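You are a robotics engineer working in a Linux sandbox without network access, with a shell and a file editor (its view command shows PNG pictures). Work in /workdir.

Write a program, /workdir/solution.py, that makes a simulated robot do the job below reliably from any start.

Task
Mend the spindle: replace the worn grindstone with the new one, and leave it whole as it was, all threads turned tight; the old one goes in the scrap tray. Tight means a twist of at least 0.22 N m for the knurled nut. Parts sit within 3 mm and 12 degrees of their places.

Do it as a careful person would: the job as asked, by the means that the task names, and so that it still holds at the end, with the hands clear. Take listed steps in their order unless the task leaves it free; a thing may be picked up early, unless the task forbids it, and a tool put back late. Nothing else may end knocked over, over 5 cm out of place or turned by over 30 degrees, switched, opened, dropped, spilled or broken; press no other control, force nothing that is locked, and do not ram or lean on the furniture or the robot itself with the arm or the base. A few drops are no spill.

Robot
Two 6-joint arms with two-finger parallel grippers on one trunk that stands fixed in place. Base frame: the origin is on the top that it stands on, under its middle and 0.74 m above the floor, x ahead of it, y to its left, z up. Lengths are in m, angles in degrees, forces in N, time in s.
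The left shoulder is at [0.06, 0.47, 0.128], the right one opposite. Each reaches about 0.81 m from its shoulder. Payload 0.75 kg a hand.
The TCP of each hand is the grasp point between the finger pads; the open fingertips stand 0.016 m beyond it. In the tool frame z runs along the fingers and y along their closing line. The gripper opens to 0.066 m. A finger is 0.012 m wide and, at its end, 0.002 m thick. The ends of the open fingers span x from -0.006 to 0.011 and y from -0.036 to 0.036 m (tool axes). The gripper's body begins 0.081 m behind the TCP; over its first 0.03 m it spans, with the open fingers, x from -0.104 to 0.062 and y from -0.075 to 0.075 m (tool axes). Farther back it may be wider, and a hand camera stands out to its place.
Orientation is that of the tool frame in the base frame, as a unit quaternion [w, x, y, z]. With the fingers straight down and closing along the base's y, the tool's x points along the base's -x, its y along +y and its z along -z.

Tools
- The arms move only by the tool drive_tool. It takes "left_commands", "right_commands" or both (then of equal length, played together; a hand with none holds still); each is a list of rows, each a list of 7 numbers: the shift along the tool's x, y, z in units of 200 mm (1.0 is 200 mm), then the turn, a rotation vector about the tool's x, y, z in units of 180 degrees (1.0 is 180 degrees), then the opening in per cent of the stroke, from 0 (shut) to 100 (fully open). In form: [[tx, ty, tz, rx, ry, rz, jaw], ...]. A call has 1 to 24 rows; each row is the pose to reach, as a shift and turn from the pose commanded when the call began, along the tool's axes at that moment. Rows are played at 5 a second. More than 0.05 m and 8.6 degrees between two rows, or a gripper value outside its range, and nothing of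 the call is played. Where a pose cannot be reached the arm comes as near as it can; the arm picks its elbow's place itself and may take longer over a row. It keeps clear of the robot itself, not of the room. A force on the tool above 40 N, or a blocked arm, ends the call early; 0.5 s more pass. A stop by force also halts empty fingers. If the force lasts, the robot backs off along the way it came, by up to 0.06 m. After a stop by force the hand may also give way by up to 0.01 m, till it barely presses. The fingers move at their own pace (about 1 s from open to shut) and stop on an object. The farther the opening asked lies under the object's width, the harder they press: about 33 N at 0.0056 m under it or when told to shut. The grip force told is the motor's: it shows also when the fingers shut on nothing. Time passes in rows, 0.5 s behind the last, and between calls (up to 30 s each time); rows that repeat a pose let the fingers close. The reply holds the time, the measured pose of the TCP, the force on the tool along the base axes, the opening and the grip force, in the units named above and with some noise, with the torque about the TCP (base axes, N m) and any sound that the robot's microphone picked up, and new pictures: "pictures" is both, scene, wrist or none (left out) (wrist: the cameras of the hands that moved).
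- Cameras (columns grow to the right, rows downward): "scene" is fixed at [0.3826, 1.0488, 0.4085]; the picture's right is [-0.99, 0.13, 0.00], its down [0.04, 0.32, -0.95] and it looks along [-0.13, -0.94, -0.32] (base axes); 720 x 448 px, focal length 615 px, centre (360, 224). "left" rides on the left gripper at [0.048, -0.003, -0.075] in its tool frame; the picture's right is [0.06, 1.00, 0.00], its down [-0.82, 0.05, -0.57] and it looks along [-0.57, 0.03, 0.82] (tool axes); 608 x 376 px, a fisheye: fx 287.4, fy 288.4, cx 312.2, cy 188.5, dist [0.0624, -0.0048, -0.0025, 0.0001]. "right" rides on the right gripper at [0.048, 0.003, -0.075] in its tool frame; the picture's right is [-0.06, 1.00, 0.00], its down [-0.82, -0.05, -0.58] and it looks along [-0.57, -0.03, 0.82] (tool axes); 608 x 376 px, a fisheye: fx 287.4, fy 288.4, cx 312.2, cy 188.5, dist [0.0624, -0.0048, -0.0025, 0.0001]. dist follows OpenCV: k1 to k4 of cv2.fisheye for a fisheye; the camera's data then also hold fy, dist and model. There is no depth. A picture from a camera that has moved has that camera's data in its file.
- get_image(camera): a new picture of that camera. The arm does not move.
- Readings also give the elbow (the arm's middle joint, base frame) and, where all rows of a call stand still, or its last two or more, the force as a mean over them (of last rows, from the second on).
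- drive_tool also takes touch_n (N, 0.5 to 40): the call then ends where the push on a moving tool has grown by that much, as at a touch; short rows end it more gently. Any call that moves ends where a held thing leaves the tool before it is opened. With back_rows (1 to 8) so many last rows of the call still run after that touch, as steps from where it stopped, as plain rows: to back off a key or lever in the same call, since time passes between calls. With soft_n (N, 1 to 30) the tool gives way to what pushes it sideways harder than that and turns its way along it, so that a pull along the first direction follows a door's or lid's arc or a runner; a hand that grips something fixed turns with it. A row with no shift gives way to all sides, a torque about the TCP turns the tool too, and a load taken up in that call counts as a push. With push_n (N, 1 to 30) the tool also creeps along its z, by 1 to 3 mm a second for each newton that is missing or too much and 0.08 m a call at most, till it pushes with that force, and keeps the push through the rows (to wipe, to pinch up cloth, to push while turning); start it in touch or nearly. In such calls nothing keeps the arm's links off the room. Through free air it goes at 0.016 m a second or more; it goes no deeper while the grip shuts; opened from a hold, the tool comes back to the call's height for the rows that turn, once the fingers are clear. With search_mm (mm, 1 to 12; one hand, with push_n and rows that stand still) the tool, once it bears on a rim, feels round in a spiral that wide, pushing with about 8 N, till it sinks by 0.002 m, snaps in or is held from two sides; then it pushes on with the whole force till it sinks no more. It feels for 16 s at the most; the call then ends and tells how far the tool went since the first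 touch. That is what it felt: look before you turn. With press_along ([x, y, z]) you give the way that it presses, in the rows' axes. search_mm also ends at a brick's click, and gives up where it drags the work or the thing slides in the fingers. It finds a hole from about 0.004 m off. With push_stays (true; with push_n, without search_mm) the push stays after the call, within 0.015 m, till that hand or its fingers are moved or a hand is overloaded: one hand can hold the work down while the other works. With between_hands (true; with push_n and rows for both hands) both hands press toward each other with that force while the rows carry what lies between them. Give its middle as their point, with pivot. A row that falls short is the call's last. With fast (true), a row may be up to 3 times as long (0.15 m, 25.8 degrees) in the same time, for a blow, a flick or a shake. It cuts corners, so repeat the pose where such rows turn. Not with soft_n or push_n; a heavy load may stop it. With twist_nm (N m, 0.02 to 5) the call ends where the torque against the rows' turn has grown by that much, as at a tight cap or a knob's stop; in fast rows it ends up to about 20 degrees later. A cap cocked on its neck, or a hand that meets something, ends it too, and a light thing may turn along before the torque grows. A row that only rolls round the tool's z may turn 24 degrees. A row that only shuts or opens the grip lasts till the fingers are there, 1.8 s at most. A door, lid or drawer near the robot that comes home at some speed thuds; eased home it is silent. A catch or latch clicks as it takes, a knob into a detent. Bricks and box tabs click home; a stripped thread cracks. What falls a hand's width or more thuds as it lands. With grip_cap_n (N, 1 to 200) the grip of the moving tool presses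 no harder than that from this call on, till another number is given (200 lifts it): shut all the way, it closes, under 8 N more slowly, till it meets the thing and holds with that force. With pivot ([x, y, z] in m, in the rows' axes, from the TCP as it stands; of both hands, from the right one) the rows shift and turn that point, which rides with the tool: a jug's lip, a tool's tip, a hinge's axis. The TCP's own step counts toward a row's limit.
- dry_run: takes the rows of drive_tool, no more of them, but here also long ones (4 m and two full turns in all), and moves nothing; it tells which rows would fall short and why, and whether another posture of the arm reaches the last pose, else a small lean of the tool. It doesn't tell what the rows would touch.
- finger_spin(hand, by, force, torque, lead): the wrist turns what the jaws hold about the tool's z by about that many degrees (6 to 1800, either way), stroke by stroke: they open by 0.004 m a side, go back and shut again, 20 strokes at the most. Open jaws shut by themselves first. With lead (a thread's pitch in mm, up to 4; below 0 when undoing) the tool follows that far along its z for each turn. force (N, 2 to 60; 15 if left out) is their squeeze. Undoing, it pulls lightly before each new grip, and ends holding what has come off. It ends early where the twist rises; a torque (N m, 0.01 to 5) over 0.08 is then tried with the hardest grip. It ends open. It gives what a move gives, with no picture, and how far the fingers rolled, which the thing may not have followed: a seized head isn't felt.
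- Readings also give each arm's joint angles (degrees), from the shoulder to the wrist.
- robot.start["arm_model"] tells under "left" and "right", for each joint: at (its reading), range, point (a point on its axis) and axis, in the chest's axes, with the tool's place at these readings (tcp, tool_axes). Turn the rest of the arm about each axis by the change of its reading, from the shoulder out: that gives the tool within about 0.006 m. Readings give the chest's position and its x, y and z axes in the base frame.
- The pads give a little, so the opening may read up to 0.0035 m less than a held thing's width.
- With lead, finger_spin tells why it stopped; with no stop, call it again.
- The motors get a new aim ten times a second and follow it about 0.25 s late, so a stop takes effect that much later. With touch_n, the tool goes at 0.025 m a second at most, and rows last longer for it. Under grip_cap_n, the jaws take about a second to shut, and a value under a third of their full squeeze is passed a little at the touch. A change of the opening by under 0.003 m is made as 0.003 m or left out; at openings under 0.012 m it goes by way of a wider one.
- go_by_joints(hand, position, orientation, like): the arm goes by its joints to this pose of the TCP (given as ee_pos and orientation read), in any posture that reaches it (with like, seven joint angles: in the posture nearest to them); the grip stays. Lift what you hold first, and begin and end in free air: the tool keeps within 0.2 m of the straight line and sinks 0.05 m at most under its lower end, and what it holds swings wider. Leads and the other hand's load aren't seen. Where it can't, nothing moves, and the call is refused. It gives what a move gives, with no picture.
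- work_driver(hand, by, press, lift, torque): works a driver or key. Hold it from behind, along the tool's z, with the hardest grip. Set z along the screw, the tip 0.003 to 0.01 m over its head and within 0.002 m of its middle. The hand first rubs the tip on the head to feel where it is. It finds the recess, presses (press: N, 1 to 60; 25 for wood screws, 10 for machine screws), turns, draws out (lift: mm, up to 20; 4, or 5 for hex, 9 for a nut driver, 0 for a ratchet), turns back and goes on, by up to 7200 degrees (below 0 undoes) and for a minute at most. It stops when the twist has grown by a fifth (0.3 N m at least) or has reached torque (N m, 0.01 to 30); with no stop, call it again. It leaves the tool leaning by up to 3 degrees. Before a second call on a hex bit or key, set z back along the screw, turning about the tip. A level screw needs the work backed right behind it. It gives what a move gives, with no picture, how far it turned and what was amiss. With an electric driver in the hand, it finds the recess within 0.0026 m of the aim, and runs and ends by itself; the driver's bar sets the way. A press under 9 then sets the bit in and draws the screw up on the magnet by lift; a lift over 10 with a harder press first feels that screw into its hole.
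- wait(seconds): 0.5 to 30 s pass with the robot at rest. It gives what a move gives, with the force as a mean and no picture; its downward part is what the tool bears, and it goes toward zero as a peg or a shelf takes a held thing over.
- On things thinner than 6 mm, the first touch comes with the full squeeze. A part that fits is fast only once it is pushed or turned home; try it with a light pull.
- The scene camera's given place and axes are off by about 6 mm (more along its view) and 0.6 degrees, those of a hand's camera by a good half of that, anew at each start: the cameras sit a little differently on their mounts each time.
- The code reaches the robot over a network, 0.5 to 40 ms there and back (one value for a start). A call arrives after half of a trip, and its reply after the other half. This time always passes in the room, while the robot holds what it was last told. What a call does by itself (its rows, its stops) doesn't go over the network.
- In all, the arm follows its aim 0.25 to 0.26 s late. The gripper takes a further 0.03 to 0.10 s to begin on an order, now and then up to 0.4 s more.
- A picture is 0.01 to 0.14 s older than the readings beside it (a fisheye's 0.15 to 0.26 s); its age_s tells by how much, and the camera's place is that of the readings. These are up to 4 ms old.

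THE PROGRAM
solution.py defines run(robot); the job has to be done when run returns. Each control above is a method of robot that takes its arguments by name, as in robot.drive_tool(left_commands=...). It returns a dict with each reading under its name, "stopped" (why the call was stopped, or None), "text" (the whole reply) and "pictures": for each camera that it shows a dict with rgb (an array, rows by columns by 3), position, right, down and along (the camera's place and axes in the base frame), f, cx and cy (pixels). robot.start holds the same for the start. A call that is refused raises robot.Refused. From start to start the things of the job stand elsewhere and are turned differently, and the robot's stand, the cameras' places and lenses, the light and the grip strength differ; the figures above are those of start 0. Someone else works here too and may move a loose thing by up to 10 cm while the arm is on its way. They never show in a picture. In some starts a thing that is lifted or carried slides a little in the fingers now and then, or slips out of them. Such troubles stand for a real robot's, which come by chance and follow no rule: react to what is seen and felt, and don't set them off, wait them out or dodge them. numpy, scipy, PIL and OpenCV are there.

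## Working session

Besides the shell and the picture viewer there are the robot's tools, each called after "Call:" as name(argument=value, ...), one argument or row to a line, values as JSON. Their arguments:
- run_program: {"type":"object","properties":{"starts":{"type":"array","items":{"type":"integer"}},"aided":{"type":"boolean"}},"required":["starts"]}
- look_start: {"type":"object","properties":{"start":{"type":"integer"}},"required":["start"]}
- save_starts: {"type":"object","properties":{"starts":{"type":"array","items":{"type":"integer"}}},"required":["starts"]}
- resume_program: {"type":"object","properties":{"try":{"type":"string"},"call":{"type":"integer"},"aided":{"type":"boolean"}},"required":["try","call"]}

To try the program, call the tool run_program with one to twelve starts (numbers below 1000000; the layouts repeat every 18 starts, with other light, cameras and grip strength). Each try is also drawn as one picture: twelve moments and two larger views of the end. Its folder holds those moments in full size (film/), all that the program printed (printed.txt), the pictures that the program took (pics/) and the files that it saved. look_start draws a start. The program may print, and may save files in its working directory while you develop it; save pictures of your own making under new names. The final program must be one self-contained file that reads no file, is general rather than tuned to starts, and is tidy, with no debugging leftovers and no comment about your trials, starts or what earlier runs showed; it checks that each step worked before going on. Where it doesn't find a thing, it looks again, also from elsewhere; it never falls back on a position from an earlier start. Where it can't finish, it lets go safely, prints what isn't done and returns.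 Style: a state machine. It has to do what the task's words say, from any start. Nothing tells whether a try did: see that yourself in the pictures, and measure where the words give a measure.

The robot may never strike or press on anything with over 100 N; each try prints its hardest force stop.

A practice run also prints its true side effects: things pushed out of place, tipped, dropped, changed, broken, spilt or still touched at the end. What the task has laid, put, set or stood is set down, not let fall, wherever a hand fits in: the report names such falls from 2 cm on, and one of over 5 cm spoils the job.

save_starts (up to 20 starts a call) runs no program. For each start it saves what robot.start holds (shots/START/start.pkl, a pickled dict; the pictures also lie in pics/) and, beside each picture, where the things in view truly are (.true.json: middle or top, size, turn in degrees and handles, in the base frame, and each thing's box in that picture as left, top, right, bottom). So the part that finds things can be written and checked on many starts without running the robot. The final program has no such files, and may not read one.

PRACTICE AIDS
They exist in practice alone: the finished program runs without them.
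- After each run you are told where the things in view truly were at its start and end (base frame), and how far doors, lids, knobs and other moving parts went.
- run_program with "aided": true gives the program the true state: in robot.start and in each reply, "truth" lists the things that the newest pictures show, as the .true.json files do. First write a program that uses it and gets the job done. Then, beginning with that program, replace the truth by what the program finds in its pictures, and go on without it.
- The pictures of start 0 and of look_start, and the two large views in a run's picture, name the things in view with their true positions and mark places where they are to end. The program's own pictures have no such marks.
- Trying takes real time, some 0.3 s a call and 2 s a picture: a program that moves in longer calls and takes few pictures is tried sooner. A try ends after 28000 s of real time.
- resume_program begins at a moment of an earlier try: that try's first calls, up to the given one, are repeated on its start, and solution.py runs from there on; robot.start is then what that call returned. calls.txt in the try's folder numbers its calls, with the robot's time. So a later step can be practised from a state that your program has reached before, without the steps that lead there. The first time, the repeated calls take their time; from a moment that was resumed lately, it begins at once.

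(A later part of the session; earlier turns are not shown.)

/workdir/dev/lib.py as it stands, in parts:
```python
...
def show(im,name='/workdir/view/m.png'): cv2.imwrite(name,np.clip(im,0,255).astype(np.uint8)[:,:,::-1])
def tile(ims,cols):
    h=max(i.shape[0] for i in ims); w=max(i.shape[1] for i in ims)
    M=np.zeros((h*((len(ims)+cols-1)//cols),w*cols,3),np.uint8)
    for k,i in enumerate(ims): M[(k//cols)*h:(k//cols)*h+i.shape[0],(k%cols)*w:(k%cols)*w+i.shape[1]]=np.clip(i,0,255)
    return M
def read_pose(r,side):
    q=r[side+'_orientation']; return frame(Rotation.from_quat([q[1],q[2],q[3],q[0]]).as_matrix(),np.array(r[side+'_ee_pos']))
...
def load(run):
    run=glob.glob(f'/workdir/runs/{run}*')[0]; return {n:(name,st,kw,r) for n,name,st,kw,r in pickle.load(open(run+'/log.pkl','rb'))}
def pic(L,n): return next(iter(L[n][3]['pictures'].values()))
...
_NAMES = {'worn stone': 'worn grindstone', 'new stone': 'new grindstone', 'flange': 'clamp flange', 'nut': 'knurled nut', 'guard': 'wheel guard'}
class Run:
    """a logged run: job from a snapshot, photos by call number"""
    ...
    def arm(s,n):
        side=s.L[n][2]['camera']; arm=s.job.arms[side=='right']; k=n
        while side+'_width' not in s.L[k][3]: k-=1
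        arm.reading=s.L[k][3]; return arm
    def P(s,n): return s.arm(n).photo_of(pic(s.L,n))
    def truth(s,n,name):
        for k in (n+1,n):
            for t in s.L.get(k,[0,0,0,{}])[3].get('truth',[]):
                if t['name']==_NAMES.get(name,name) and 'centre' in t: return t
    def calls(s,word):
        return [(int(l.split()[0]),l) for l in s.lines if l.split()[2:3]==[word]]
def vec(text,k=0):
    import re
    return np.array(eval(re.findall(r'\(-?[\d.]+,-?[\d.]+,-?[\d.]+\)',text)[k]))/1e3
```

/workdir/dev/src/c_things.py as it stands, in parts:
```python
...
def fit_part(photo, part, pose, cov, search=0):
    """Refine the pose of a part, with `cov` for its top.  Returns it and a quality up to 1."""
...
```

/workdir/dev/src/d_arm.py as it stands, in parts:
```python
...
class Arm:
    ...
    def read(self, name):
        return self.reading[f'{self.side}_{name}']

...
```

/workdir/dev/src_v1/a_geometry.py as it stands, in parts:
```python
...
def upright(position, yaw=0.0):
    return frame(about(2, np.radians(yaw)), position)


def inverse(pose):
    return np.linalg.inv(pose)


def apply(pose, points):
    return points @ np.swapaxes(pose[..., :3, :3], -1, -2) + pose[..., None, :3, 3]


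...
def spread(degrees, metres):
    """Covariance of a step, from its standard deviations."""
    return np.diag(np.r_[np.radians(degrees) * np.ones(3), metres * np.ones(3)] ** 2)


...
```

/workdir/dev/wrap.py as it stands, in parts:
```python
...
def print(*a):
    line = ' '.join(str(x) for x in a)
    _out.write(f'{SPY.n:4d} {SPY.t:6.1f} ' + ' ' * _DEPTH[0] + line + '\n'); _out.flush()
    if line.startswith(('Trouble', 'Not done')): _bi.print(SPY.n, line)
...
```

```bash
cd /workdir; cat > /tmp/a.py <<'E'
exec(open('/workdir/dev/lib.py').read())
np.set_printoptions(precision=1)
for run in ('028_start21','028_start27','028_start35','028_start29','026'):
    R=Run(run); print(run)
    for part in R.job.parts:
      for n,l in R.calls('check_hold'):
        if part.name not in l or (run=='028_start29' and n>290): continue
        ph=R.P(n); arm=R.arm(n); tool=arm.pose(); part.place='hand'
        pose=upright(apply(tool,vec(l)[None])[0])
        p0,q0=fit_part(ph,part,pose,spread(0.1,0.002),4)
        p1,q1=fit_part(ph,part,p0,spread([3,3,0.1],0.002),4)
        p1,q1=fit_part(ph,part,p1,spread([3,3,0.1],0.002))
        t=R.truth(n,part.name); h=inverse(tool)@p1
        print(f' {n} {part.name:10s} {arm.side[0]} xy {tool[:2,3]*100} q {q0:.2f} {q1:.2f} base tilt {np.degrees(p1[:2,2])} = {np.degrees(np.arccos(p1[2,2])):.1f} true {t and t["tilt"]} tool {np.degrees(h[:2,2])} hold {h[:3,3]*1e3}')
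E
python3 /tmp/a.py
```

```text
028_start21
 281 worn stone l xy [15.4  0.3] q 0.53 0.55 base tilt [0.4 0.9] = 1.0 true 1 tool [9.3 0.7] hold [-0.7 -0.  21.9]
 286 worn stone l xy [30.  -6.1] q 0.66 0.69 base tilt [-0.2  1.3] = 1.3 true 0 tool [ 9.5 -0.5] hold [-0.5  0.5 22. ]
 316 worn stone r xy [30.7 -6.6] q 0.55 0.56 base tilt [-0.2 -0.2] = 0.3 true 1 tool [ 0.6 -0.3] hold [ 2.3 -0.  21.9]
 320 worn stone r xy [ 22.7 -43.5] q 0.24 0.32 base tilt [5.2 2.2] = 5.7 true 1 tool [2.6 0.8] hold [ 3.9  0.  20.4]
 322 worn stone r xy [ 15.7 -28.9] q 0.64 0.60 base tilt [-0.7 -0.1] = 0.7 true 0 tool [ 0.5 -0.4] hold [ 3.   0.7 21.3]
 245 flange     l xy [15.6  0.6] q 0.68 0.67 base tilt [0.1 1.2] = 1.2 true 1 tool [14.   0.8] hold [ 0.5 -0.  22.4]
 249 flange     l xy [28.7 31.4] q 0.60 0.62 base tilt [0.5 1.9] = 1.9 true 0 tool [14.   1.1] hold [ 0.2  0.2 22.5]
 401 flange     l xy [28.4 31.8] q 0.73 0.71 base tilt [ 0.5 -0.1] = 0.5 true 1 tool [ 9.4 -0.1] hold [ 1.   0.2 21.1]
 405 flange     l xy [20.4 -2.4] q 0.72 0.71 base tilt [-0.7  0.8] = 1.0 true 1 tool [9.1 0.7] hold [ 1.4 -0.1 21.3]
 407 flange     l xy [15.4  0.4] q 0.71 0.72 base tilt [ 0.3 -0.3] = 0.4 true 1 tool [9.3 0.1] hold [ 1.2 -0.1 21.5]
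 427 flange     l xy [15.3  0.3] q 0.74 0.73 base tilt [0.2 1. ] = 1.0 true 1 tool [9.  0.5] hold [ 1.5 -0.1 21.5]
 447 flange     l xy [15.6  0.3] q 0.76 0.75 base tilt [0.5 0.6] = 0.8 true 0 tool [9.  0.3] hold [ 1.  -0.2 21. ]
 75 nut        l xy [15.4 -0.4] q 0.90 0.85 base tilt [-1.3 -1.4] = 1.9 true 0 tool [14.5 -1.9] hold [ 0.   0.7 17.7]
 217 nut        l xy [10.7 16.1] q 0.91 0.94 base tilt [0.4 3.2] = 3.3 true 1 tool [13.4  0.6] hold [ 0.   0.1 20.8]
 480 nut        l xy [10.6 16.2] q 1.00 1.00 base tilt [0.5 0.8] = 0.9 true 1 tool [14.1  0.1] hold [ 0.6  0.3 20.1]
 484 nut        l xy [20.4  2.6] q 1.00 1.00 base tilt [-0.2  2.1] = 2.2 true 1 tool [12.8  0.7] hold [ 1.3  0.1 19.5]
 486 nut        l xy [15.1  0.2] q 0.90 0.96 base tilt [-0.9  2.2] = 2.4 true 1 tool [13.6  0.5] hold [ 0.9  0.  19.6]
 49 guard      l xy [15.5  0.2] q 0.90 0.90 base tilt [-0.2  0.7] = 0.7 true 0 tool [10.2  0.9] hold [-21.2  -1.8 134. ]
 53 guard      l xy [30.2 12.1] q 0.85 0.89 base tilt [0.4 0.5] = 0.7 true 0 tool [10.5  0.6] hold [-21.7  -1.  133.7]
 652 guard      l xy [30.2 11.7] q 0.87 0.94 base tilt [-0.2  0.6] = 0.7 true 1 tool [10.7  0.2] hold [-20.9   0.2 135.7]
 656 guard      l xy [15.6 -0.2] q 0.73 0.90 base tilt [-1.3  0.5] = 1.4 true 1 tool [10.8  0.3] hold [-21.2  -0.4 135.8]
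 350 new stone  l xy [19.  27.3] q 0.89 0.89 base tilt [0.  0.3] = 0.3 true 1 tool [10.2  0. ] hold [ 1.6  0.5 21.8]
 354 new stone  l xy [17.7  6.5] q 0.88 0.87 base tilt [-0.4 -1.2] = 1.3 true 0 tool [ 9.9 -0.7] hold [ 1.6  0.5 21.4]
 356 new stone  l xy [15.7  0.1] q 0.92 0.93 base tilt [0.5 0.2] = 0.5 true 0 tool [9.6 0.1] hold [ 1.7  0.3 21.7]
028_start27
 251 worn stone l xy [15.4 10.9] q 0.67 0.66 base tilt [-0.5 -0.4] = 0.6 true 1 tool [37.3  0.2] hold [-7.5  0.1 16.9]
 255 worn stone l xy [16.1 -3.9] q 0.17 0.19 base tilt [-1.8 -3.8] = 4.2 true 1 tool [22.5 -3. ] hold [-9.   1.7 17.6]
 257 worn stone l xy [ 16.6 -19.6] q 0.84 0.84 base tilt [-0.3  0.4] = 0.5 true 1 tool [36.2  0.7] hold [-7.2 -0.2 17.7]
 221 flange     l xy [15.3 10.3] q 0.69 0.65 base tilt [ 1.4 -0.2] = 1.4 true 1 tool [ 8.5 -1. ] hold [ 1.   0.3 21.6]
 225 flange     l xy [21.1 -4.1] q 0.76 0.76 base tilt [1.1 0.9] = 1.4 true 1 tool [8.8 0.5] hold [ 1.5  0.1 20.8]
 342 flange     l xy [20.5 -4.3] q 0.88 0.84 base tilt [0.4 0.6] = 0.7 true 2 tool [4.7 0.6] hold [ 2.5  0.1 22.8]
 346 flange     l xy [16.1 16.2] q 0.64 0.73 base tilt [4.3 4.2] = 6.0 true 0 tool [-0.7  2.4] hold [ 3.3 -0.4 22. ]
 348 flange     l xy [15.1 10.6] q 0.74 0.66 base tilt [3.1 5.7] = 6.5 true 0 tool [0.9 4.8] hold [ 3.4 -0.9 22. ]
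 73 nut        l xy [14.9  9.9] q 0.91 0.88 base tilt [1.2 0.1] = 1.2 true 0 tool [9.6 1.7] hold [ 0.5 -0.2 17.5]
 196 nut        l xy [10.7 25.8] q 0.89 0.90 base tilt [1.1 2.4] = 2.7 true 0 tool [8.5 0.7] hold [ 1.6  0.  18.6]
 378 nut        l xy [10.4 26.1] q 0.95 0.95 base tilt [0.6 0.8] = 1.0 true 1 tool [9.1 0.5] hold [ 0.8  0.  17. ]
 381 nut        l xy [19.6 13.1] q 0.84 0.89 base tilt [-1.   2.9] = 3.1 true 1 tool [7.  1.4] hold [ 1.8 -0.1 16.3]
 383 nut        l xy [14.9 10.4] q 0.89 0.92 base tilt [-1.3  2.9] = 3.2 true 1 tool [7.8 0.9] hold [ 1.9 -0.  16.3]
 42 guard      l xy [15.3 10.1] q 0.82 0.93 base tilt [-0.5  0.7] = 0.8 true 0 tool [10.9  0.2] hold [-21.2  -0.3 132.6]
 46 guard      l xy [34.   9.5] q 0.73 0.96 base tilt [1.6 0.2] = 1.6 true 1 tool [11.3  0.4] hold [-22.3  -1.  132.3]
 522 guard      l xy [33.7  9.6] q 0.87 0.96 base tilt [-0.2  0.8] = 0.8 true 1 tool [10.9 -0.5] hold [-21.4   0.8 135. ]
 526 guard      l xy [15.9  8.9] q 0.72 0.95 base tilt [-1.9  0. ] = 1.9 true 1 tool [11.  -0.6] hold [-21.9   1.2 135.2]
 550 guard      l xy [15.1  9.9] q 0.61 0.60 base tilt [-2.8 -1.7] = 3.3 true 3 tool [12.4 -3.1] hold [-26.4   5.8 139.1]
 577 guard      l xy [15.3 10.1] q 0.71 0.99 base tilt [-2.4  0.7] = 2.5 true 2 tool [12.6 -0.4] hold [-26.1   0.9 139.4]
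 296 new stone  l xy [25.5 26. ] q 0.87 0.89 base tilt [-0.9 -0.1] = 0.9 true 1 tool [11.   0.1] hold [-0.3  0.3 22. ]
 299 new stone  l xy [18.4 16. ] q 0.90 0.92 base tilt [-0.3  0.4] = 0.5 true 0 tool [10.3  0.9] hold [-0.  -0.  21.9]
 301 new stone  l xy [15.4 10.2] q 0.91 0.85 base tilt [-0.1  0.8] = 0.8 true 0 tool [10.1  0.8] hold [ 0.4 -0.1 22. ]
028_start35
 264 worn stone r xy [ 25.4 -10.1] q 0.49 0.53 base tilt [0.2 0.4] = 0.5 true 1 tool [-0.5 -0.1] hold [ 2.2  0.2 22.2]
 268 worn stone r xy [ 35.8 -21.2] q 0.27 0.29 base tilt [0.2 0.2] = 0.3 true 1 tool [9.8 0.5] hold [ 1.4  0.7 23.3]
 270 worn stone r xy [ 49.5 -29.4] q 0.64 0.66 base tilt [-2.  -0.7] = 2.1 true 0 tool [ 1.1 -0. ] hold [ 2.4 -0.5 23.3]
 226 flange     r xy [ 25.2 -10. ] q 0.52 0.63 base tilt [0.2 4.7] = 4.7 true 1 tool [-5.  -0.2] hold [ 3.7  0.1 21.2]
 230 flange     r xy [ 42.6 -16.1] q 0.53 0.73 base tilt [-7.  -2.5] = 7.4 true 1 tool [ 1.6 -0.2] hold [ 4.  -0.6 20.3]
 414 flange     r xy [ 49.9 -14.9] q 0.85 0.85 base tilt [-0.1 -0.1] = 0.2 true 1 tool [19.6  0.2] hold [-0.7 -2.  21.9]
 418 flange     r xy [ 30.9 -14.3] q 0.77 0.71 base tilt [-0.5 -1.3] = 1.4 true 0 tool [18.8  0.6] hold [ 0.1 -1.8 21.5]
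 420 flange     r xy [ 24.9 -11.3] q 0.77 0.75 base tilt [-0.1 -0.9] = 0.9 true 0 tool [19.   0.1] hold [-0.1 -2.1 21.8]
 77 nut        r xy [ 25.6 -10.2] q 0.83 0.89 base tilt [ 0.7 -1.1] = 1.3 true 0 tool [ 5.  -1.4] hold [ 1.6 -0.4 18.8]
 201 nut        r xy [ 36.4 -18.1] q 0.90 0.89 base tilt [-0.8 -0.8] = 1.1 true 0 tool [4.9 0.5] hold [ 1.7 -1.  20.4]
 460 nut        r xy [ 36.4 -18. ] q 0.92 0.95 base tilt [-0.6  0.5] = 0.7 true 1 tool [5.6 0.5] hold [ 1.4 -1.2 19.2]
 465 nut        r xy [ 20.8 -13.6] q 0.87 0.90 base tilt [-2.2  0.6] = 2.3 true 1 tool [3.4 0.5] hold [ 0.3 -0.9 18.1]
 467 nut        r xy [ 25.1 -10.4] q 0.91 0.78 base tilt [-1.6  1.9] = 2.5 true 0 tool [ 3.  -0.7] hold [ 1.  -0.6 16.9]
 43 guard      r xy [ 25.4 -10.1] q 0.78 0.82 base tilt [-0.5 -0.8] = 1.0 true 0 tool [ 0.8 -0.1] hold [ -0.    0.2 135.4]
 47 guard      r xy [ 43.9 -48.3] q 0.75 0.88 base tilt [-1.1 -0.2] = 1.1 true 0 tool [ 0.9 -0. ] hold [  1.1  -1.1 135.3]
 616 guard      r xy [ 44.2 -48. ] q 0.82 0.89 base tilt [-0.9  0.2] = 0.9 true 1 tool [ 0.7 -0.4] hold [  0.5  -0.1 134.5]
 620 guard      r xy [ 25.2 -11.5] q 0.70 0.83 base tilt [-0.8 -0.8] = 1.2 true 1 tool [ 0.6 -0.3] hold [ -0.5   0.6 134.3]
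 310 new stone  l xy [ 7.5 10.3] q 0.88 0.87 base tilt [-0.3  0.7] = 0.8 true 1 tool [29.   0.9] hold [-6.5  0.  19.3]
 313 new stone  l xy [22.4 -2.6] q 0.87 0.87 base tilt [-0.3  0.4] = 0.5 true 0 tool [28.6  0.3] hold [-6.8  0.3 19.3]
 315 new stone  l xy [25.3 -9.7] q 0.87 0.85 base tilt [-0.2  0. ] = 0.2 true 1 tool [28.8  0.4] hold [-6.5  0.4 19.4]
 332 new stone  l xy [25.3 -9.6] q 0.86 0.87 base tilt [-0.3 -0.3] = 0.5 true 1 tool [29.   0.4] hold [-6.5  0.3 19.1]
 352 new stone  l xy [25.2 -9.6] q 0.86 0.83 base tilt [ 0.3 -0.8] = 0.8 true 1 tool [28.6  0.7] hold [-6.6  0.3 19.3]
028_start29
 217 worn stone l xy [17.9 10.8] q 0.61 0.60 base tilt [0.9 0.6] = 1.0 true 1 tool [4.3 0.9] hold [ 2.5 -0.3 22.3]
 221 worn stone l xy [46.1 46.8] q 0.61 0.72 base tilt [ 3.3 -0.7] = 3.4 true 0 tool [5.2 0.7] hold [ 1.9 -0.4 22.5]
 223 worn stone l xy [38.  31.8] q 0.64 0.63 base tilt [-0.2  0.4] = 0.4 true 1 tool [5.3 0.7] hold [ 2.  -0.2 22.6]
 187 flange     l xy [17.8 10.7] q 0.72 0.63 base tilt [ 2.9 -2.7] = 4.0 true 1 tool [1.1 0.6] hold [ 2.6 -0.1 20.2]
 191 flange     l xy [34.  19.5] q 0.77 0.66 base tilt [-1.4  0.9] = 1.6 true 0 tool [ 4.3 -0.4] hold [ 1.6  0.1 21.6]
 71 nut        l xy [17.2 11.1] q 0.97 0.95 base tilt [-1.   0.3] = 1.1 true 0 tool [-0.9 -0.3] hold [ 2.6  0.1 17.1]
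 162 nut        l xy [28.8 46. ] q 0.96 0.96 base tilt [-0.   0.8] = 0.8 true 1 tool [-2.   0.2] hold [ 3.6 -0.  18.4]
 42 guard      l xy [17.9 10.8] q 0.92 0.97 base tilt [-0.3  0.7] = 0.8 true 0 tool [5.5 0.5] hold [ -9.3  -1.4 134.4]
 45 guard      l xy [18.2 29.7] q 0.70 0.96 base tilt [-0.7  1.8] = 1.9 true 1 tool [6.1 0.6] hold [-10.8  -1.1 133.9]
 251 new stone  r xy [  3.7 -11.5] q 0.84 0.88 base tilt [ 1.5 -1.8] = 2.3 true 1 tool [31.  -0.5] hold [-6.9 -0.  19.9]
 258 new stone  r xy [ 23.6 -27.4] q 0.90 0.88 base tilt [0.3 0.9] = 1.0 true 1 tool [31.6 -0.8] hold [-5.7  2.  20.6]
 282 new stone  r xy [ 23.7 -27.6] q 0.94 0.96 base tilt [-1.1  0.2] = 1.1 true 0 tool [18.9  0.7] hold [-3.1  1.3 22. ]
 285 new stone  r xy [ 20.  -25.5] q 0.87 0.88 base tilt [-1.  -1.4] = 1.7 true 1 tool [19.7  0.7] hold [-3.   1.5 22.1]
026
 200 worn stone l xy [25.4 17.5] q 0.48 0.51 base tilt [-0.9  0.2] = 0.9 true 1 tool [ 5.8 -0.4] hold [-0.6  0.1 23.8]
 204 worn stone l xy [36.  28.2] q 0.49 0.49 base tilt [ 2.5 -3.9] = 4.6 true 1 tool [ 3.8 -0.6] hold [-0.   0.3 23.3]
 206 worn stone l xy [46.4 39.9] q 0.37 0.45 base tilt [-2.1  0.6] = 2.2 true 1 tool [7.8 0.3] hold [-1.1  0.5 24.1]
 170 flange     l xy [25.4 17.6] q 0.51 0.60 base tilt [ 3.7 -1.5] = 4.0 true 1 tool [-3.4  1.8] hold [ 1.7 -0.1 21.1]
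 174 flange     l xy [36.2 45.9] q 0.85 0.89 base tilt [-1. -0.] = 1.0 true 4 tool [-3.4  1.2] hold [ 1.9  0.2 22. ]
 283 flange     l xy [36.1 46. ] q 0.56 0.77 base tilt [ 3.8 -0.6] = 3.9 true 1 tool [-3.5  0. ] hold [ 1.7  0.4 20.8]
 287 flange     l xy [30.1 20.3] q 0.67 0.69 base tilt [-0.3  2.5] = 2.5 true 3 tool [-1.3  2.5] hold [ 1.5 -0.2 20.4]
 289 flange     l xy [25.4 17.7] q 0.66 0.64 base tilt [1.7 0.2] = 1.7 true 3 tool [-3.7  2.1] hold [ 1.7 -0.5 21. ]
 69 nut        l xy [25.  17.9] q 0.91 0.94 base tilt [-1.   0.5] = 1.1 true 0 tool [-1.3 -0.2] hold [ 2.4 -0.1 17.9]
 146 nut        l xy [38.3 26.3] q 0.92 0.97 base tilt [-1.   2.1] = 2.3 true 1 tool [-0.5  1.1] hold [ 3.3 -0.1 20.7]
 328 nut        l xy [38.2 26.1] q 0.97 0.97 base tilt [-0.9  0.2] = 1.0 true 1 tool [0.5 0.6] hold [ 2.5  0.  19.1]
 331 nut        l xy [30.7 17.6] q 0.96 0.91 base tilt [-0.9  0.8] = 1.2 true 0 tool [-0.4  0.4] hold [ 2.9 -0.2 18.7]
 333 nut        l xy [25.5 18. ] q 0.93 0.95 base tilt [-0.5  0.8] = 0.9 true 0 tool [-0.7  0.4] hold [ 2.8 -0.1 18.8]
 38 guard      l xy [25.5 17.5] q 0.80 0.88 base tilt [-0.6  0.7] = 1.0 true 0 tool [ 1.1 -0.1] hold [  0.1   0.4 136.4]
 42 guard      l xy [20.1 35.6] q 0.69 0.89 base tilt [-0.8  1.9] = 2.0 true 1 tool [ 1.7 -0.3] hold [ -1.1   0.6 136.6]
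 443 guard      l xy [20.  35.6] q 0.89 0.90 base tilt [-0.2  0.4] = 0.5 true 1 tool [ 0.6 -0.2] hold [  1.1   0.5 135.8]
 447 guard      l xy [26.3 17.5] q 0.91 0.93 base tilt [-0.4  0.3] = 0.5 true 1 tool [ 0.7 -0. ] hold [  0.5   0.  135.9]
 241 new stone  l xy [17.4  5.7] q 0.54 0.50 base tilt [0.1 1. ] = 1.0 true 1 tool [5.1 1.3] hold [ 0.7 -0.  20.4]
 244 new stone  l xy [19.3 13.9] q 0.51 0.52 base tilt [0.4 1.5] = 1.5 true 1 tool [5.1 0.9] hold [ 1.   0.1 20.4]
 246 new stone  l xy [25.1 17.9] q 0.53 0.54 base tilt [0.6 0.2] = 0.6 true 0 tool [5.1 1. ] hold [ 0.8 -0.1 20.5]
```

```bash
cd /workdir; cat > /tmp/a.py <<'E'
exec(open('/workdir/dev/lib.py').read())
R=Run('028_start27')
ims=[cv2.resize(pic(R.L,n)['rgb'][0:300,150:480],None,fx=2,fy=2,interpolation=cv2.INTER_CUBIC) for n in (42,526,550,577,507,625)]
show(tile(ims,3))
for n in list(range(524,530))+list(range(547,552))+list(range(575,579)):
    r=R.L[n][3]
    print(n,[(t['name'],t['centre'],t['yaw'],t['tilt'],t['foot_top_z']) for t in r.get('truth',[]) if t['name']=='wheel guard' and 'centre' in t])
E
python3 /tmp/a.py
```

```text
524 [('wheel guard', [0.336, 0.102, 0.204], 0.0, 0, [0.136, 0.272])]
525 [('wheel guard', [0.158, 0.088, 0.202], 85.0, 2, [0.133, 0.27])]
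526 [('wheel guard', [0.158, 0.088, 0.202], 85.0, 2, [0.133, 0.27])]
527 [('wheel guard', [0.153, 0.095, 0.199], 83.0, 1, [0.13, 0.267])]
528 [('wheel guard', [0.152, 0.098, 0.192], 84.0, 1, [0.124, 0.261])]
529 [('wheel guard', [0.151, 0.101, 0.188], 84.0, 1, [0.12, 0.257])]
547 [('wheel guard', [0.155, 0.098, 0.156], 81.0, 3, [0.085, 0.226])]
548 [('wheel guard', [0.153, 0.098, 0.193], 81.0, 3, [0.123, 0.262])]
549 [('wheel guard', [0.152, 0.097, 0.199], 82.0, 3, [0.129, 0.268])]
550 [('wheel guard', [0.152, 0.097, 0.199], 82.0, 3, [0.129, 0.268])]
551 [('wheel guard', [0.155, 0.098, 0.198], 82.0, 3, [0.128, 0.267])]
575 [('wheel guard', [0.153, 0.104, 0.199], 81.0, 2, [0.13, 0.268])]
576 [('wheel guard', [0.153, 0.099, 0.203], 81.0, 2, [0.134, 0.272])]
577 [('wheel guard', [0.153, 0.099, 0.203], 81.0, 2, [0.134, 0.272])]
578 [('wheel guard', [0.153, 0.1, 0.2], 82.0, 2, [0.131, 0.269])]
```

View /workdir/view/m.png

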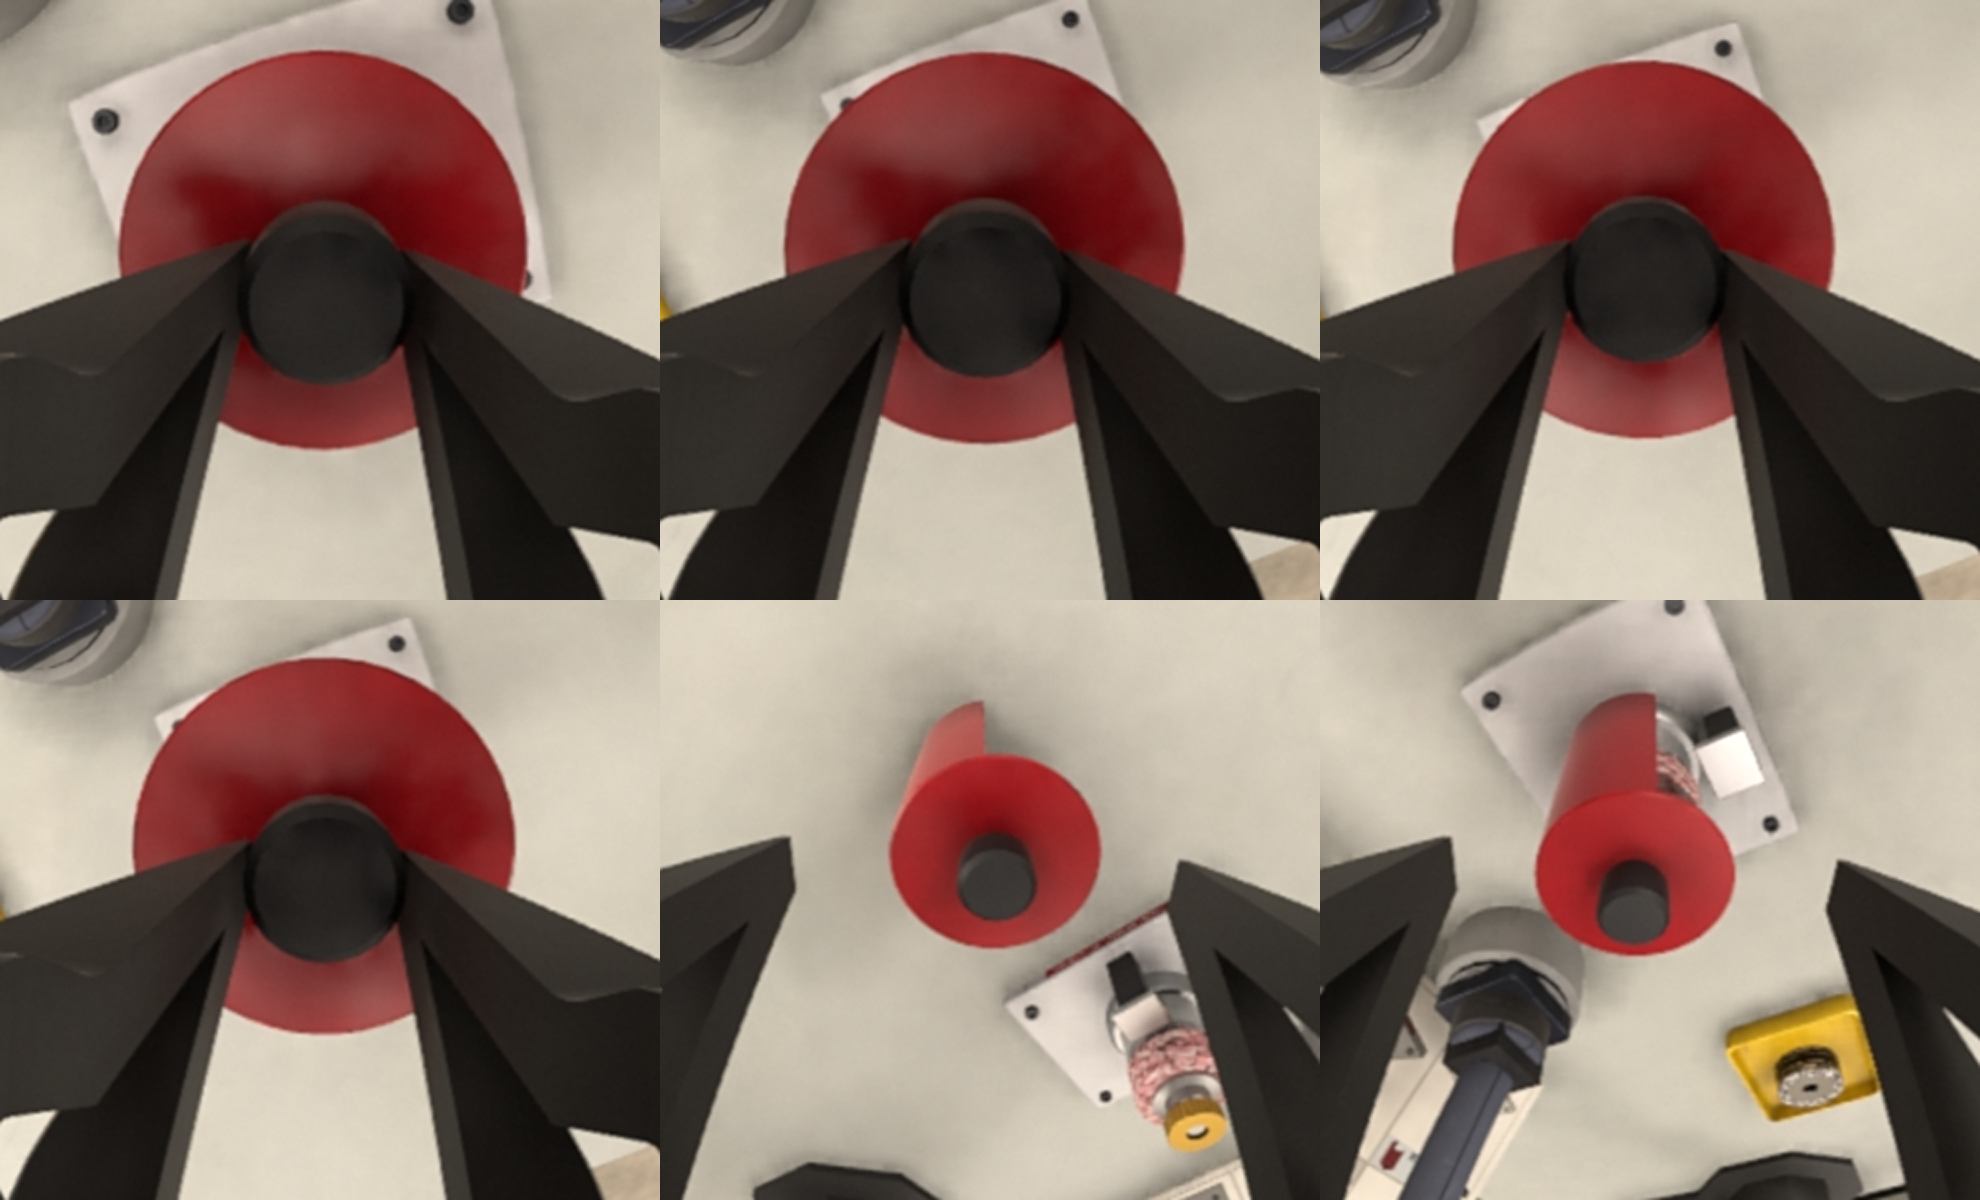

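```bash
cd /workdir; cat > /tmp/a.py <<'E'
exec(open('/workdir/dev/lib.py').read())
R=Run('028_start27')
for n in list(range(522,552))+list(range(566,592,2))+[605,609,619]:
    r=R.L[n][3]
    if 'left_ee_pos' not in r: continue
    for t in r.get('truth',[]):
        if t['name']=='wheel guard' and 'centre' in t: print(n,t['centre'],t['yaw'],t['tilt'],t['foot_top_z'],np.round((np.array(t['centre'])-r['left_ee_pos'])*1e3),r['left_wrist_force'],r['left_gripper_force'])
E
python3 /tmp/a.py
```

```text
523 [0.339, 0.1, 0.09] 0.0 1 [0.022, 0.158] [  5.   5. -68.] [-1.5, 2.2, -4.9] 33.2
524 [0.336, 0.102, 0.204] 0.0 0 [0.136, 0.272] [  3.   3. -68.] [-7.3, 9.8, -8.6] 33.0
525 [0.158, 0.088, 0.202] 85.0 2 [0.133, 0.27] [  2.   1. -69.] [1.5, -7.1, -0.5] 33.2
527 [0.153, 0.095, 0.199] 83.0 1 [0.13, 0.267] [  1.   2. -70.] [2.9, -8.6, 2.4] 33.0
528 [0.152, 0.098, 0.192] 84.0 1 [0.124, 0.261] [  2.   1. -70.] [2.5, -9.4, 2.3] 32.9
529 [0.151, 0.101, 0.188] 84.0 1 [0.12, 0.257] [  1.   1. -70.] [3.0, -9.0, 1.8] 32.8
530 [0.151, 0.1, 0.199] 84.0 1 [0.13, 0.267] [  1.   0. -70.] [-2.9, 7.1, -6.1] 33.6
531 [0.152, 0.099, 0.195] 84.0 1 [0.127, 0.263] [  1.   1. -70.] [0.7, 0.1, 1.1] 33.1
532 [0.152, 0.099, 0.188] 84.0 1 [0.12, 0.257] [  1.   1. -70.] [1.3, -4.5, 1.5] 32.6
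533 [0.152, 0.099, 0.19] 83.0 1 [0.122, 0.259] [  2.   1. -71.] [-0.8, 1.1, -5.3] 32.9
534 [0.155, 0.098, 0.185] 82.0 4 [0.114, 0.255] [  4.   0. -75.] [2.5, -8.9, 1.9] 32.9
535 [0.155, 0.098, 0.183] 82.0 4 [0.113, 0.253] [  5.  -1. -75.] [2.8, -8.8, 2.7] 33.0
536 [0.155, 0.098, 0.18] 82.0 4 [0.11, 0.251] [  4.   0. -75.] [2.9, -9.9, 2.0] 33.5
537 [0.154, 0.098, 0.176] 82.0 4 [0.105, 0.247] [  4.  -0. -75.] [2.1, -8.8, 2.3] 33.0
538 [0.155, 0.099, 0.172] 82.0 4 [0.101, 0.242] [  5.  -0. -75.] [2.7, -8.8, 0.7] 32.8
539 [0.156, 0.1, 0.168] 82.0 4 [0.097, 0.239] [  5.   0. -75.] [1.2, -3.3, 1.2] 33.3
540 [0.155, 0.1, 0.165] 82.0 4 [0.094, 0.235] [  4.   0. -75.] [1.3, -4.6, 1.4] 32.5
541 [0.155, 0.099, 0.161] 82.0 4 [0.091, 0.232] [  4.   0. -75.] [0.6, -3.4, 1.3] 32.8
542 [0.154, 0.098, 0.157] 82.0 4 [0.087, 0.228] [  4.  -1. -75.] [1.5, -1.5, 0.2] 32.9
543 [0.154, 0.098, 0.156] 81.0 4 [0.085, 0.227] [  4.  -0. -75.] [1.2, -2.4, 3.4] 33.0
544 [0.155, 0.097, 0.156] 81.0 3 [0.085, 0.226] [  3.  -1. -75.] [3.4, -3.9, 10.4] 32.6
545 [0.155, 0.098, 0.156] 81.0 3 [0.085, 0.226] [  3.   0. -75.] [-1.5, 2.8, -1.4] 33.3
546 [0.155, 0.098, 0.156] 81.0 3 [0.085, 0.226] [  4.   0. -75.] [1.9, 0.0, 7.9] 32.7
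547 [0.155, 0.098, 0.156] 81.0 3 [0.085, 0.226] [  4.   0. -75.] [0.4, 2.8, -0.9] 32.7
548 [0.153, 0.098, 0.193] 81.0 3 [0.123, 0.262] [  2.  -1. -75.] [-2.3, 5.5, -5.7] 33.3
549 [0.152, 0.097, 0.199] 82.0 3 [0.129, 0.268] [  3.   0. -75.] [-2.6, 7.0, -6.7] 33.0
551 [0.155, 0.098, 0.198] 82.0 3 [0.128, 0.267] [  4.   0. -75.] [2.0, -4.6, 1.3] 32.7
566 [0.155, 0.1, 0.168] 82.0 3 [0.098, 0.238] [  4.   1. -75.] [2.1, -6.5, 0.3] 34.0
568 [0.155, 0.099, 0.159] 82.0 3 [0.089, 0.229] [  4.   0. -75.] [2.8, -7.6, 1.3] 33.2
570 [0.154, 0.1, 0.155] 81.0 3 [0.086, 0.225] [  3.   0. -76.] [2.5, -7.2, 5.7] 33.6
572 [0.155, 0.1, 0.155] 81.0 2 [0.086, 0.224] [  2.   1. -75.] [0.9, -1.3, 0.7] 33.0
574 [0.155, 0.1, 0.155] 82.0 2 [0.086, 0.224] [  3.   0. -75.] [-1.0, 2.0, -3.0] 32.8
576 [0.153, 0.099, 0.203] 81.0 2 [0.134, 0.272] [  2.   1. -75.] [-2.0, 6.8, -6.2] 32.8
578 [0.153, 0.1, 0.2] 82.0 2 [0.131, 0.269] [  2.   2. -75.] [2.2, -6.3, 2.5] 32.7
580 [0.152, 0.101, 0.188] 82.0 2 [0.119, 0.256] [  2.   1. -75.] [2.2, -8.3, 1.8] 33.2
582 [0.152, 0.1, 0.179] 81.0 2 [0.11, 0.248] [  2.   0. -75.] [2.6, -8.6, 0.9] 33.0
584 [0.153, 0.102, 0.171] 81.0 2 [0.102, 0.239] [  2.   1. -74.] [4.1, -8.8, 1.1] 33.5
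586 [0.152, 0.101, 0.164] 81.0 2 [0.095, 0.233] [  2.   1. -75.] [2.3, -8.3, 1.5] 33.6
588 [0.153, 0.102, 0.155] 81.0 2 [0.087, 0.224] [  2.   1. -76.] [2.8, -9.2, 0.9] 32.9
590 [0.151, 0.102, 0.148] 81.0 2 [0.079, 0.216] [  1.   1. -75.] [2.2, -7.2, 0.7] 32.9
605 [0.15, 0.101, 0.092] 81.0 1 [0.024, 0.16] [  1.   1. -75.] [0.8, -2.6, 0.4] 32.9
609 [0.15, 0.101, 0.081] 81.0 0 [0.013, 0.148] [ -1.   2. -75.] [-0.1, -4.7, 13.1] 33.1
619 [0.15, 0.1, 0.08] 81.0 0 [0.012, 0.147] [  0.   1. -74.] [-1.9, -1.2, 0.7] 32.1
```

```bash
cd /workdir; cat > dev/scan.py <<'E'
"""scan runs: slides in the hand, parts moved by someone, retries"""
exec(open('/workdir/dev/lib.py').read())
np.set_printoptions(precision=1)
def scan(d):
    L=load(d.split('/')[-1]); last={}; 
    for n,(name,st,kw,r) in L.items():
        if 'left_ee_pos' not in r: continue
        for t in r.get('truth',[]):
            if 'centre' not in t: continue
            c=np.array(t['centre']); held=None
            for side in ('left','right'):
                P=read_pose(r,side); loc=apply(inverse(P),c[None])[0]
                if r[side+'_gripper_force']>15 and np.linalg.norm(loc[:2])<0.03 and abs(loc[2])<0.1: held=(side,loc)
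            old=last.get(t['name']); last[t['name']]=(n,c,held,t['tilt'],r['t'])
            if not old: continue
            mine=t['name'] in _NAMES.values()
            if held and old[2]:
                w=r[held[0]+'_width']; W={'wheel guard':.026,'clamp flange':.027,'knurled nut':.034}.get(t['name'],.058)
                if abs(w-W)<0.004 and n-old[0]<=2 and (abs(held[1]-old[2][1])[2]>0.0028 or (abs(t['tilt']-old[3])>2 and 'travel' not in st)) and not (t['name']=='wheel guard' and c[2]<0.085):
                    print(f'  {n} t={r["t"]:.0f} SLIDE? {t["name"]} {(held[1]-old[2][1])*1e3} tilt {old[3]}->{t["tilt"]} z {t["foot_top_z"][0]} in {st[2:6]}')
            elif not held and not old[2] and np.linalg.norm(c-old[1])>0.006 and not any(r[s+'_gripper_force']>15 for s in ('left','right')):
                print(f'  {n} t={r["t"]:.0f} MOVED {t["name"]} {old[1]*1e3}->{c*1e3} tilt {t["tilt"]} (last seen {old[0]}) in {st[2:6]}')
for pat in sys.argv[1:]:
    for d in sorted(glob.glob(f'/workdir/runs/{pat}*')):
        if not os.path.exists(d+'/log.pkl'): continue
        print(d.split('/')[-1]); scan(d)
        for l in open(d+'/out.txt'):
            if 'Trouble' in l or 'Not done' in l or ('** stopped' in l and not any(w in l for w in ('pop','snap','torque grew'))) or ' seek ' in l: print('  !',l.strip()[:200])
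        lines=open(d+'/out.txt').read().split('\n'); print('  slide_on',[l.split()[0] for l in lines if ' slide_on ' in l],'park',sum(' park ' in l for l in lines),'turns',sum(' turn_nut ' in l for l in lines),'looks',sum(' look_at ' in l for l in lines))
E
python3 dev/scan.py 026 027 028 | head -70
```

```text
026_start18
  182 t=239 SLIDE? clamp flange [-0.4  0.3  0.6] tilt 4->1 z 0.0 in ['steer', 'sink', 'lower', '<genexpr>']
  207 t=264 SLIDE? scrap tray [ 0.1 -0.  -3.6] tilt 0->0 z 0.0 in ['steer', 'sink', 'lower', '<genexpr>']
  208 t=265 SLIDE? scrap tray [ 0.1  0.4 -5.2] tilt 0->0 z 0.0 in ['steer', 'sink', 'lower', '<genexpr>']
  209 t=266 SLIDE? scrap tray [ 0.9 -0.1 -3. ] tilt 0->0 z 0.0 in ['steer', 'sink', 'lower', '<genexpr>']
  210 t=267 SLIDE? scrap tray [-0.5  0.1 -5. ] tilt 0->0 z 0.0 in ['steer', 'sink', 'lower', '<genexpr>']
  211 t=267 SLIDE? scrap tray [ 1.7 -0.8 -2.9] tilt 0->0 z 0.0 in ['steer', 'sink', 'lower', '<genexpr>']
  469 t=542 SLIDE? clamp flange [-0.7 -2.8 -4. ] tilt 0->0 z 0.086 in ['steer', 'sink', 'lower', '<genexpr>']
  470 t=543 SLIDE? clamp flange [ 0.2 -0.2 -4.7] tilt 0->0 z 0.086 in ['steer', 'sink', 'lower', '<genexpr>']
  471 t=544 SLIDE? clamp flange [-0.2  2.3 -3.3] tilt 0->0 z 0.086 in ['steer', 'sink', 'lower', '<genexpr>']
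  472 t=544 SLIDE? clamp flange [ 1.  -1.9 -4.1] tilt 0->0 z 0.086 in ['steer', 'sink', 'lower', '<genexpr>']
  473 t=545 SLIDE? clamp flange [-0.7 -0.  -3.8] tilt 0->0 z 0.086 in ['steer', 'sink', 'lower', '<genexpr>']
  474 t=546 SLIDE? clamp flange [ 0.3 -0.7 -3.8] tilt 0->0 z 0.086 in ['steer', 'sink', 'lower', '<genexpr>']
  475 t=546 SLIDE? clamp flange [ 0.2  1.3 -4.1] tilt 0->0 z 0.086 in ['steer', 'sink', 'lower', '<genexpr>']
  476 t=547 SLIDE? clamp flange [-0.2 -0.3 -3.5] tilt 0->0 z 0.086 in ['steer', 'sink', 'lower', '<genexpr>']
  477 t=548 SLIDE? clamp flange [ 0.1 -0.  -3.9] tilt 0->0 z 0.086 in ['steer', 'sink', 'lower', '<genexpr>']
  slide_on ['246', '289', '333', '447'] park 3 turns 16 looks 9
027_start22
  316 t=452 SLIDE? scrap tray [ 0.3 -1.  -5.5] tilt 0->0 z 0.0 in ['steer', 'sink', 'lower', '<genexpr>']
  317 t=453 SLIDE? scrap tray [ 0.3  0.3 -4. ] tilt 0->0 z 0.0 in ['steer', 'sink', 'lower', '<genexpr>']
  318 t=454 SLIDE? scrap tray [ 0.2  0.  -3.9] tilt 0->0 z 0.0 in ['steer', 'sink', 'lower', '<genexpr>']
  319 t=455 SLIDE? scrap tray [ 1.3  1.6 -3.9] tilt 0->0 z 0.0 in ['steer', 'sink', 'lower', '<genexpr>']
  320 t=455 SLIDE? scrap tray [-1.1  0.4 -3.7] tilt 0->0 z 0.0 in ['steer', 'sink', 'lower', '<genexpr>']
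  321 t=456 SLIDE? scrap tray [-0.2 -0.6 -4.9] tilt 0->0 z 0.0 in ['steer', 'sink', 'lower', '<genexpr>']
  322 t=457 SLIDE? scrap tray [-0.7 -0.4 -4.5] tilt 0->0 z 0.0 in ['steer', 'sink', 'lower', '<genexpr>']
  ! 18   20.1 Trouble while trying to find the spindle, the tray and the new stone: the guard was not seen
  ! 386  517.3    seek flange
  ! 390  521.4    seek flange
  ! 394  525.8    seek flange
  ! 398  530.1    seek flange
  ! 402  534.5    seek flange
  ! 406  538.9 Trouble while trying to fit the flange: the flange keeps getting away
  ! 406  538.9  seek flange
  ! 410  543.3    seek flange
  ! 414  547.7    seek flange
  ! 418  552.0    seek flange
  ! 422  556.5    seek flange
  ! 426  560.9    seek flange
  ! 430  565.2 Trouble while trying to fit the flange: the flange keeps getting away
  ! 430  565.2  seek flange
  ! 434  569.7    seek flange
  ! 438  574.1    seek flange
  ! 442  578.5    seek flange
  ! 446  582.9    seek flange
  ! 450  587.4    seek flange
  ! 454  591.7 Trouble while trying to fit the flange: the flange keeps getting away
  ! 454  591.7  seek flange
  ! 458  596.1    seek flange
  ! 462  600.5    seek flange
  ! 466  604.8    seek flange
  ! 470  609.1    seek flange
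  ! 474  613.4    seek flange
  ! 478  617.7 Trouble while trying to fit the flange: the flange keeps getting away
  ! 478  617.7  seek flange
  ! 482  622.0    seek flange
  ! 486  626.3    seek flange
  ! 490  630.5    seek flange
  ! 494  634.8    seek flange
  ! 498  639.1    seek flange
  ! 502  643.4 Trouble while trying to fit the flange: the flange keeps getting away
  ! 502  643.4  seek flange
  ! 506  647.7    seek flange
  ! 510  651.9    seek flange
  ! 514  656.1    seek flange
  ! 518  660.4    seek flange
  ! 522  664.6    seek flange
  ! 526  668.9 Trouble while trying to fit the flange: the flange keeps getting away
  ! 526  668.9 Not done: fit the flange; start the nut on its thread; run the nut down; tighten the nut; fit the guard; check that all is in place
  slide_on ['354'] park 4 turns 15 looks 40
028_start21
```

```bash
cd /workdir; grep -v fit_part runs/028_start21/out.txt | awk '$1>=401 && $1<=470' | cut -c1-170; grep -v fit_part runs/028_start35/out.txt | awk '$1>=310 && $1<=385' | cut -c1-170
```

```text
 401  517.6     check_hold left flange = . hold (1.0,0.3,21.2) w 0.0255 err(5.4,-1.5,2.0) tilt 0 yaw 19.0
 401  517.6    = True w 0.0255 hold (1.0,0.3,21.2)
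 402  519.2   = left 
 402  519.2   fit_on left
 402  519.2    find_shaft left (153.3,2.8,106.8) y40/l10
 404  524.3     travel . left (207.0,-23.3,177.8) y40/l10 = None miss (-2.5,-1.0,-0.5)
 405  524.3     check_hold left flange = . hold (1.2,0.0,21.4) w 0.0255 err(-0.0,0.6,3.3) tilt 1 yaw 88.0
 405  524.3    = (150.4,0.8,114.5) off (0.7,0.9,3.0)
 406  526.0    travel . left (154.1,4.0,158.3) y40/l10 = None miss (0.2,-0.3,-8.2)
 407  526.0    check_hold left flange = . hold (1.1,-0.1,21.6) w 0.0255 err(0.7,1.8,3.0) tilt 1 yaw 89.0
 407  526.0    slide_on left (154.0,4.1,110.1) y40/l10
 413  531.0     settle left (154.0,4.1,140.6) y40/l10 = None miss (0.4,0.5,3.3) 0.3deg
 421  536.8     lower left (154.0,4.1,98.1) y40/l10 5 = True miss (0.4,0.6,21.8) F [0.1, 4.7, 5.1]
 423  538.3     lower left (154.0,4.1,98.1) y40/l10 9 = True miss (0.4,0.7,21.7) F [-0.1, 4.3, 5.5]
 423  538.3    = False 
 426  541.7    travel . left (154.0,4.1,158.6) y40/l10 = None miss (-1.0,-1.2,-1.1)
 427  541.7    check_hold left flange = . hold (1.3,-0.0,21.7) w 0.0255 err(1.2,2.6,2.3) tilt 0 yaw 89.0
 427  541.7    slide_on left (156.0,4.2,110.1) y40/l10
 433  546.5     settle left (156.0,4.2,140.6) y40/l10 = None miss (0.9,0.1,4.3) 0.3deg
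 441  552.3     lower left (156.0,4.2,98.1) y40/l10 5 = True miss (-1.1,0.4,22.1) F [-1.5, 4.8, 2.3]
 443  553.7     lower left (156.0,4.2,98.1) y40/l10 9 = True miss (-1.1,0.5,22.0) F [-2.2, 1.7, 6.5]
 443  553.7    = False 
 446  557.1    travel . left (154.2,4.2,158.6) y40/l10 = None miss (2.1,-0.7,-1.3)
 447  557.1    check_hold left flange = . hold (0.8,-0.1,21.1) w 0.0255 err(0.9,2.5,2.6) tilt 0 yaw 89.0
 447  557.1    slide_on left (154.2,5.5,109.6) y40/l10
 450  560.0     settle left (154.2,5.5,140.1) y40/l10 = None miss (0.1,0.5,4.6) 0.6deg
 461  568.2     lower left (154.2,5.5,97.6) y40/l10 5 = True miss (-0.2,-0.2,11.7) F [0.3, -0.2, 6.5]
 461  568.2    = True 
 461  568.2   = True 
 461  568.2  = left 
 463  570.6  let_go left spindle = None 
 464  570.6  track . flange = True (149.7,2.4,90.6) err(0.7,2.4,4.6) tilt 0 yaw 89.0
 464  570.6 nut_on 
 464  570.6  bring nut spindle
 464  570.6   take nut spindle
 464  570.6    choose_grip nut spindle = (left, 40, 15) 
 464  570.6    take_hold left nut 40 15
 466  574.2     travel . left (104.8,162.7,76.9) y40/l15 = None miss (0.3,-2.3,7.2)
 467  574.2     spot . nut (100.7,159.3,0.8) 0.12 = True (100.5,158.6,-0.9) err(4.5,4.6,-0.9) tilt 0 yaw 123.0
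 310  398.6     check_hold left new stone = . hold (-6.4,0.3,19.4) w 0.0568 err(-2.0,1.7,1.6) tilt 0 yaw -167.0
 310  398.6    = True w 0.0568 hold (-6.4,0.3,19.4)
 311  400.1   = left 
 311  400.1   fit_on left
 311  400.1    find_shaft left (255.6,-98.8,81.0) y60/l30
 312  402.8     travel . left (222.7,-27.2,163.8) y60/l30 = None miss (1.2,1.0,8.0)
 313  402.8     check_hold left new stone = . hold (-6.8,0.4,19.3) w 0.0568 err(-0.3,6.6,2.7) tilt 0 yaw -108.0
 313  402.8    = (250.0,-99.6,114.5) off (-3.2,2.6,3.0)
 314  404.7    travel . left (252.3,-96.5,157.6) y60/l30 = None miss (0.7,-0.6,-2.3)
 315  404.7    check_hold left new stone = . hold (-6.4,0.5,19.4) w 0.0568 err(1.4,7.6,4.2) tilt 0 yaw -107.0
 315  404.7    slide_on left (252.5,-96.2,84.0) y60/l30
 318  407.1     settle left (252.5,-96.2,139.5) y60/l30 = None miss (0.2,-0.1,-4.7) 0.5deg
 326  413.1     lower left (252.5,-96.2,72.0) y60/l30 5 = True miss (-0.2,-0.3,48.4) F [0.2, 1.4, 5.1]
 328  414.6     lower left (252.5,-96.2,72.0) y60/l30 9 = True miss (-0.3,-0.3,48.3) F [-1.3, 3.5, 4.1]
 328  414.6    = False 
 331  417.9    travel . left (252.5,-96.2,157.5) y60/l30 = None miss (0.2,0.3,0.5)
 332  417.9    check_hold left new stone = . hold (-6.4,0.4,19.2) w 0.0566 err(1.3,6.8,4.3) tilt 1 yaw -107.0
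 332  417.9    slide_on left (254.2,-96.3,83.8) y60/l30
 341  425.4     settle left (254.2,-96.3,139.3) y60/l30 = None miss (0.2,-0.7,4.8) 0.5deg
 345  428.3     lower left (254.2,-96.3,71.8) y60/l30 5 = True miss (-1.4,-0.2,61.2) F [-5.5, 9.3, -1.8]
 348  430.6     lower left (254.2,-96.3,71.8) y60/l30 9 = True miss (-1.7,-0.5,61.0) F [-6.6, 13.5, 2.0]
 348  430.6    = False 
 351  433.6    travel . left (252.4,-96.3,157.3) y60/l30 = None miss (-0.1,0.2,-13.3)
 352  433.6    check_hold left new stone = . hold (-6.6,0.5,19.2) w 0.0566 err(1.6,7.3,5.0) tilt 2 yaw -108.0
 352  433.6    slide_on left (253.0,-94.8,84.0) y60/l30
 358  438.8     settle left (253.0,-94.8,139.5) y60/l30 = None miss (0.2,0.3,6.0) 0.2deg
 378  453.6     lower left (253.0,-94.8,72.0) y60/l30 5 = True miss (-1.1,-0.8,12.4) F [-6.9, 6.9, 6.4]
 378  453.6    = True 
 378  453.6   = True 
 378  453.6  = left 
 380  456.2  let_go left spindle = None 
 381  456.2  track . new stone = True (255.1,-97.8,68.3) err(7.1,8.2,7.3) tilt 0 yaw -113.0
 381  456.2 flange_on 
 381  456.2  bring flange spindle
 381  456.2   take flange spindle
 381  456.2    choose_grip flange spindle = (right, 40, -5) 
 381  456.2    take_hold right flange 40 -5
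 383  461.9     travel . left (300.0,420.0,325.0) y-0/l-0 = None miss (-4.3,-2.2,7.2)
 384  465.7     travel . right (422.5,-157.6,81.4) y40/l-5 = None miss (-2.7,0.9,0.2)
 385  465.7     spot . flange (421.4,-158.5,4.8) 0.12 = True (421.8,-158.0,2.3) err(7.8,7.0,2.3) tilt 0 yaw 55.0
```

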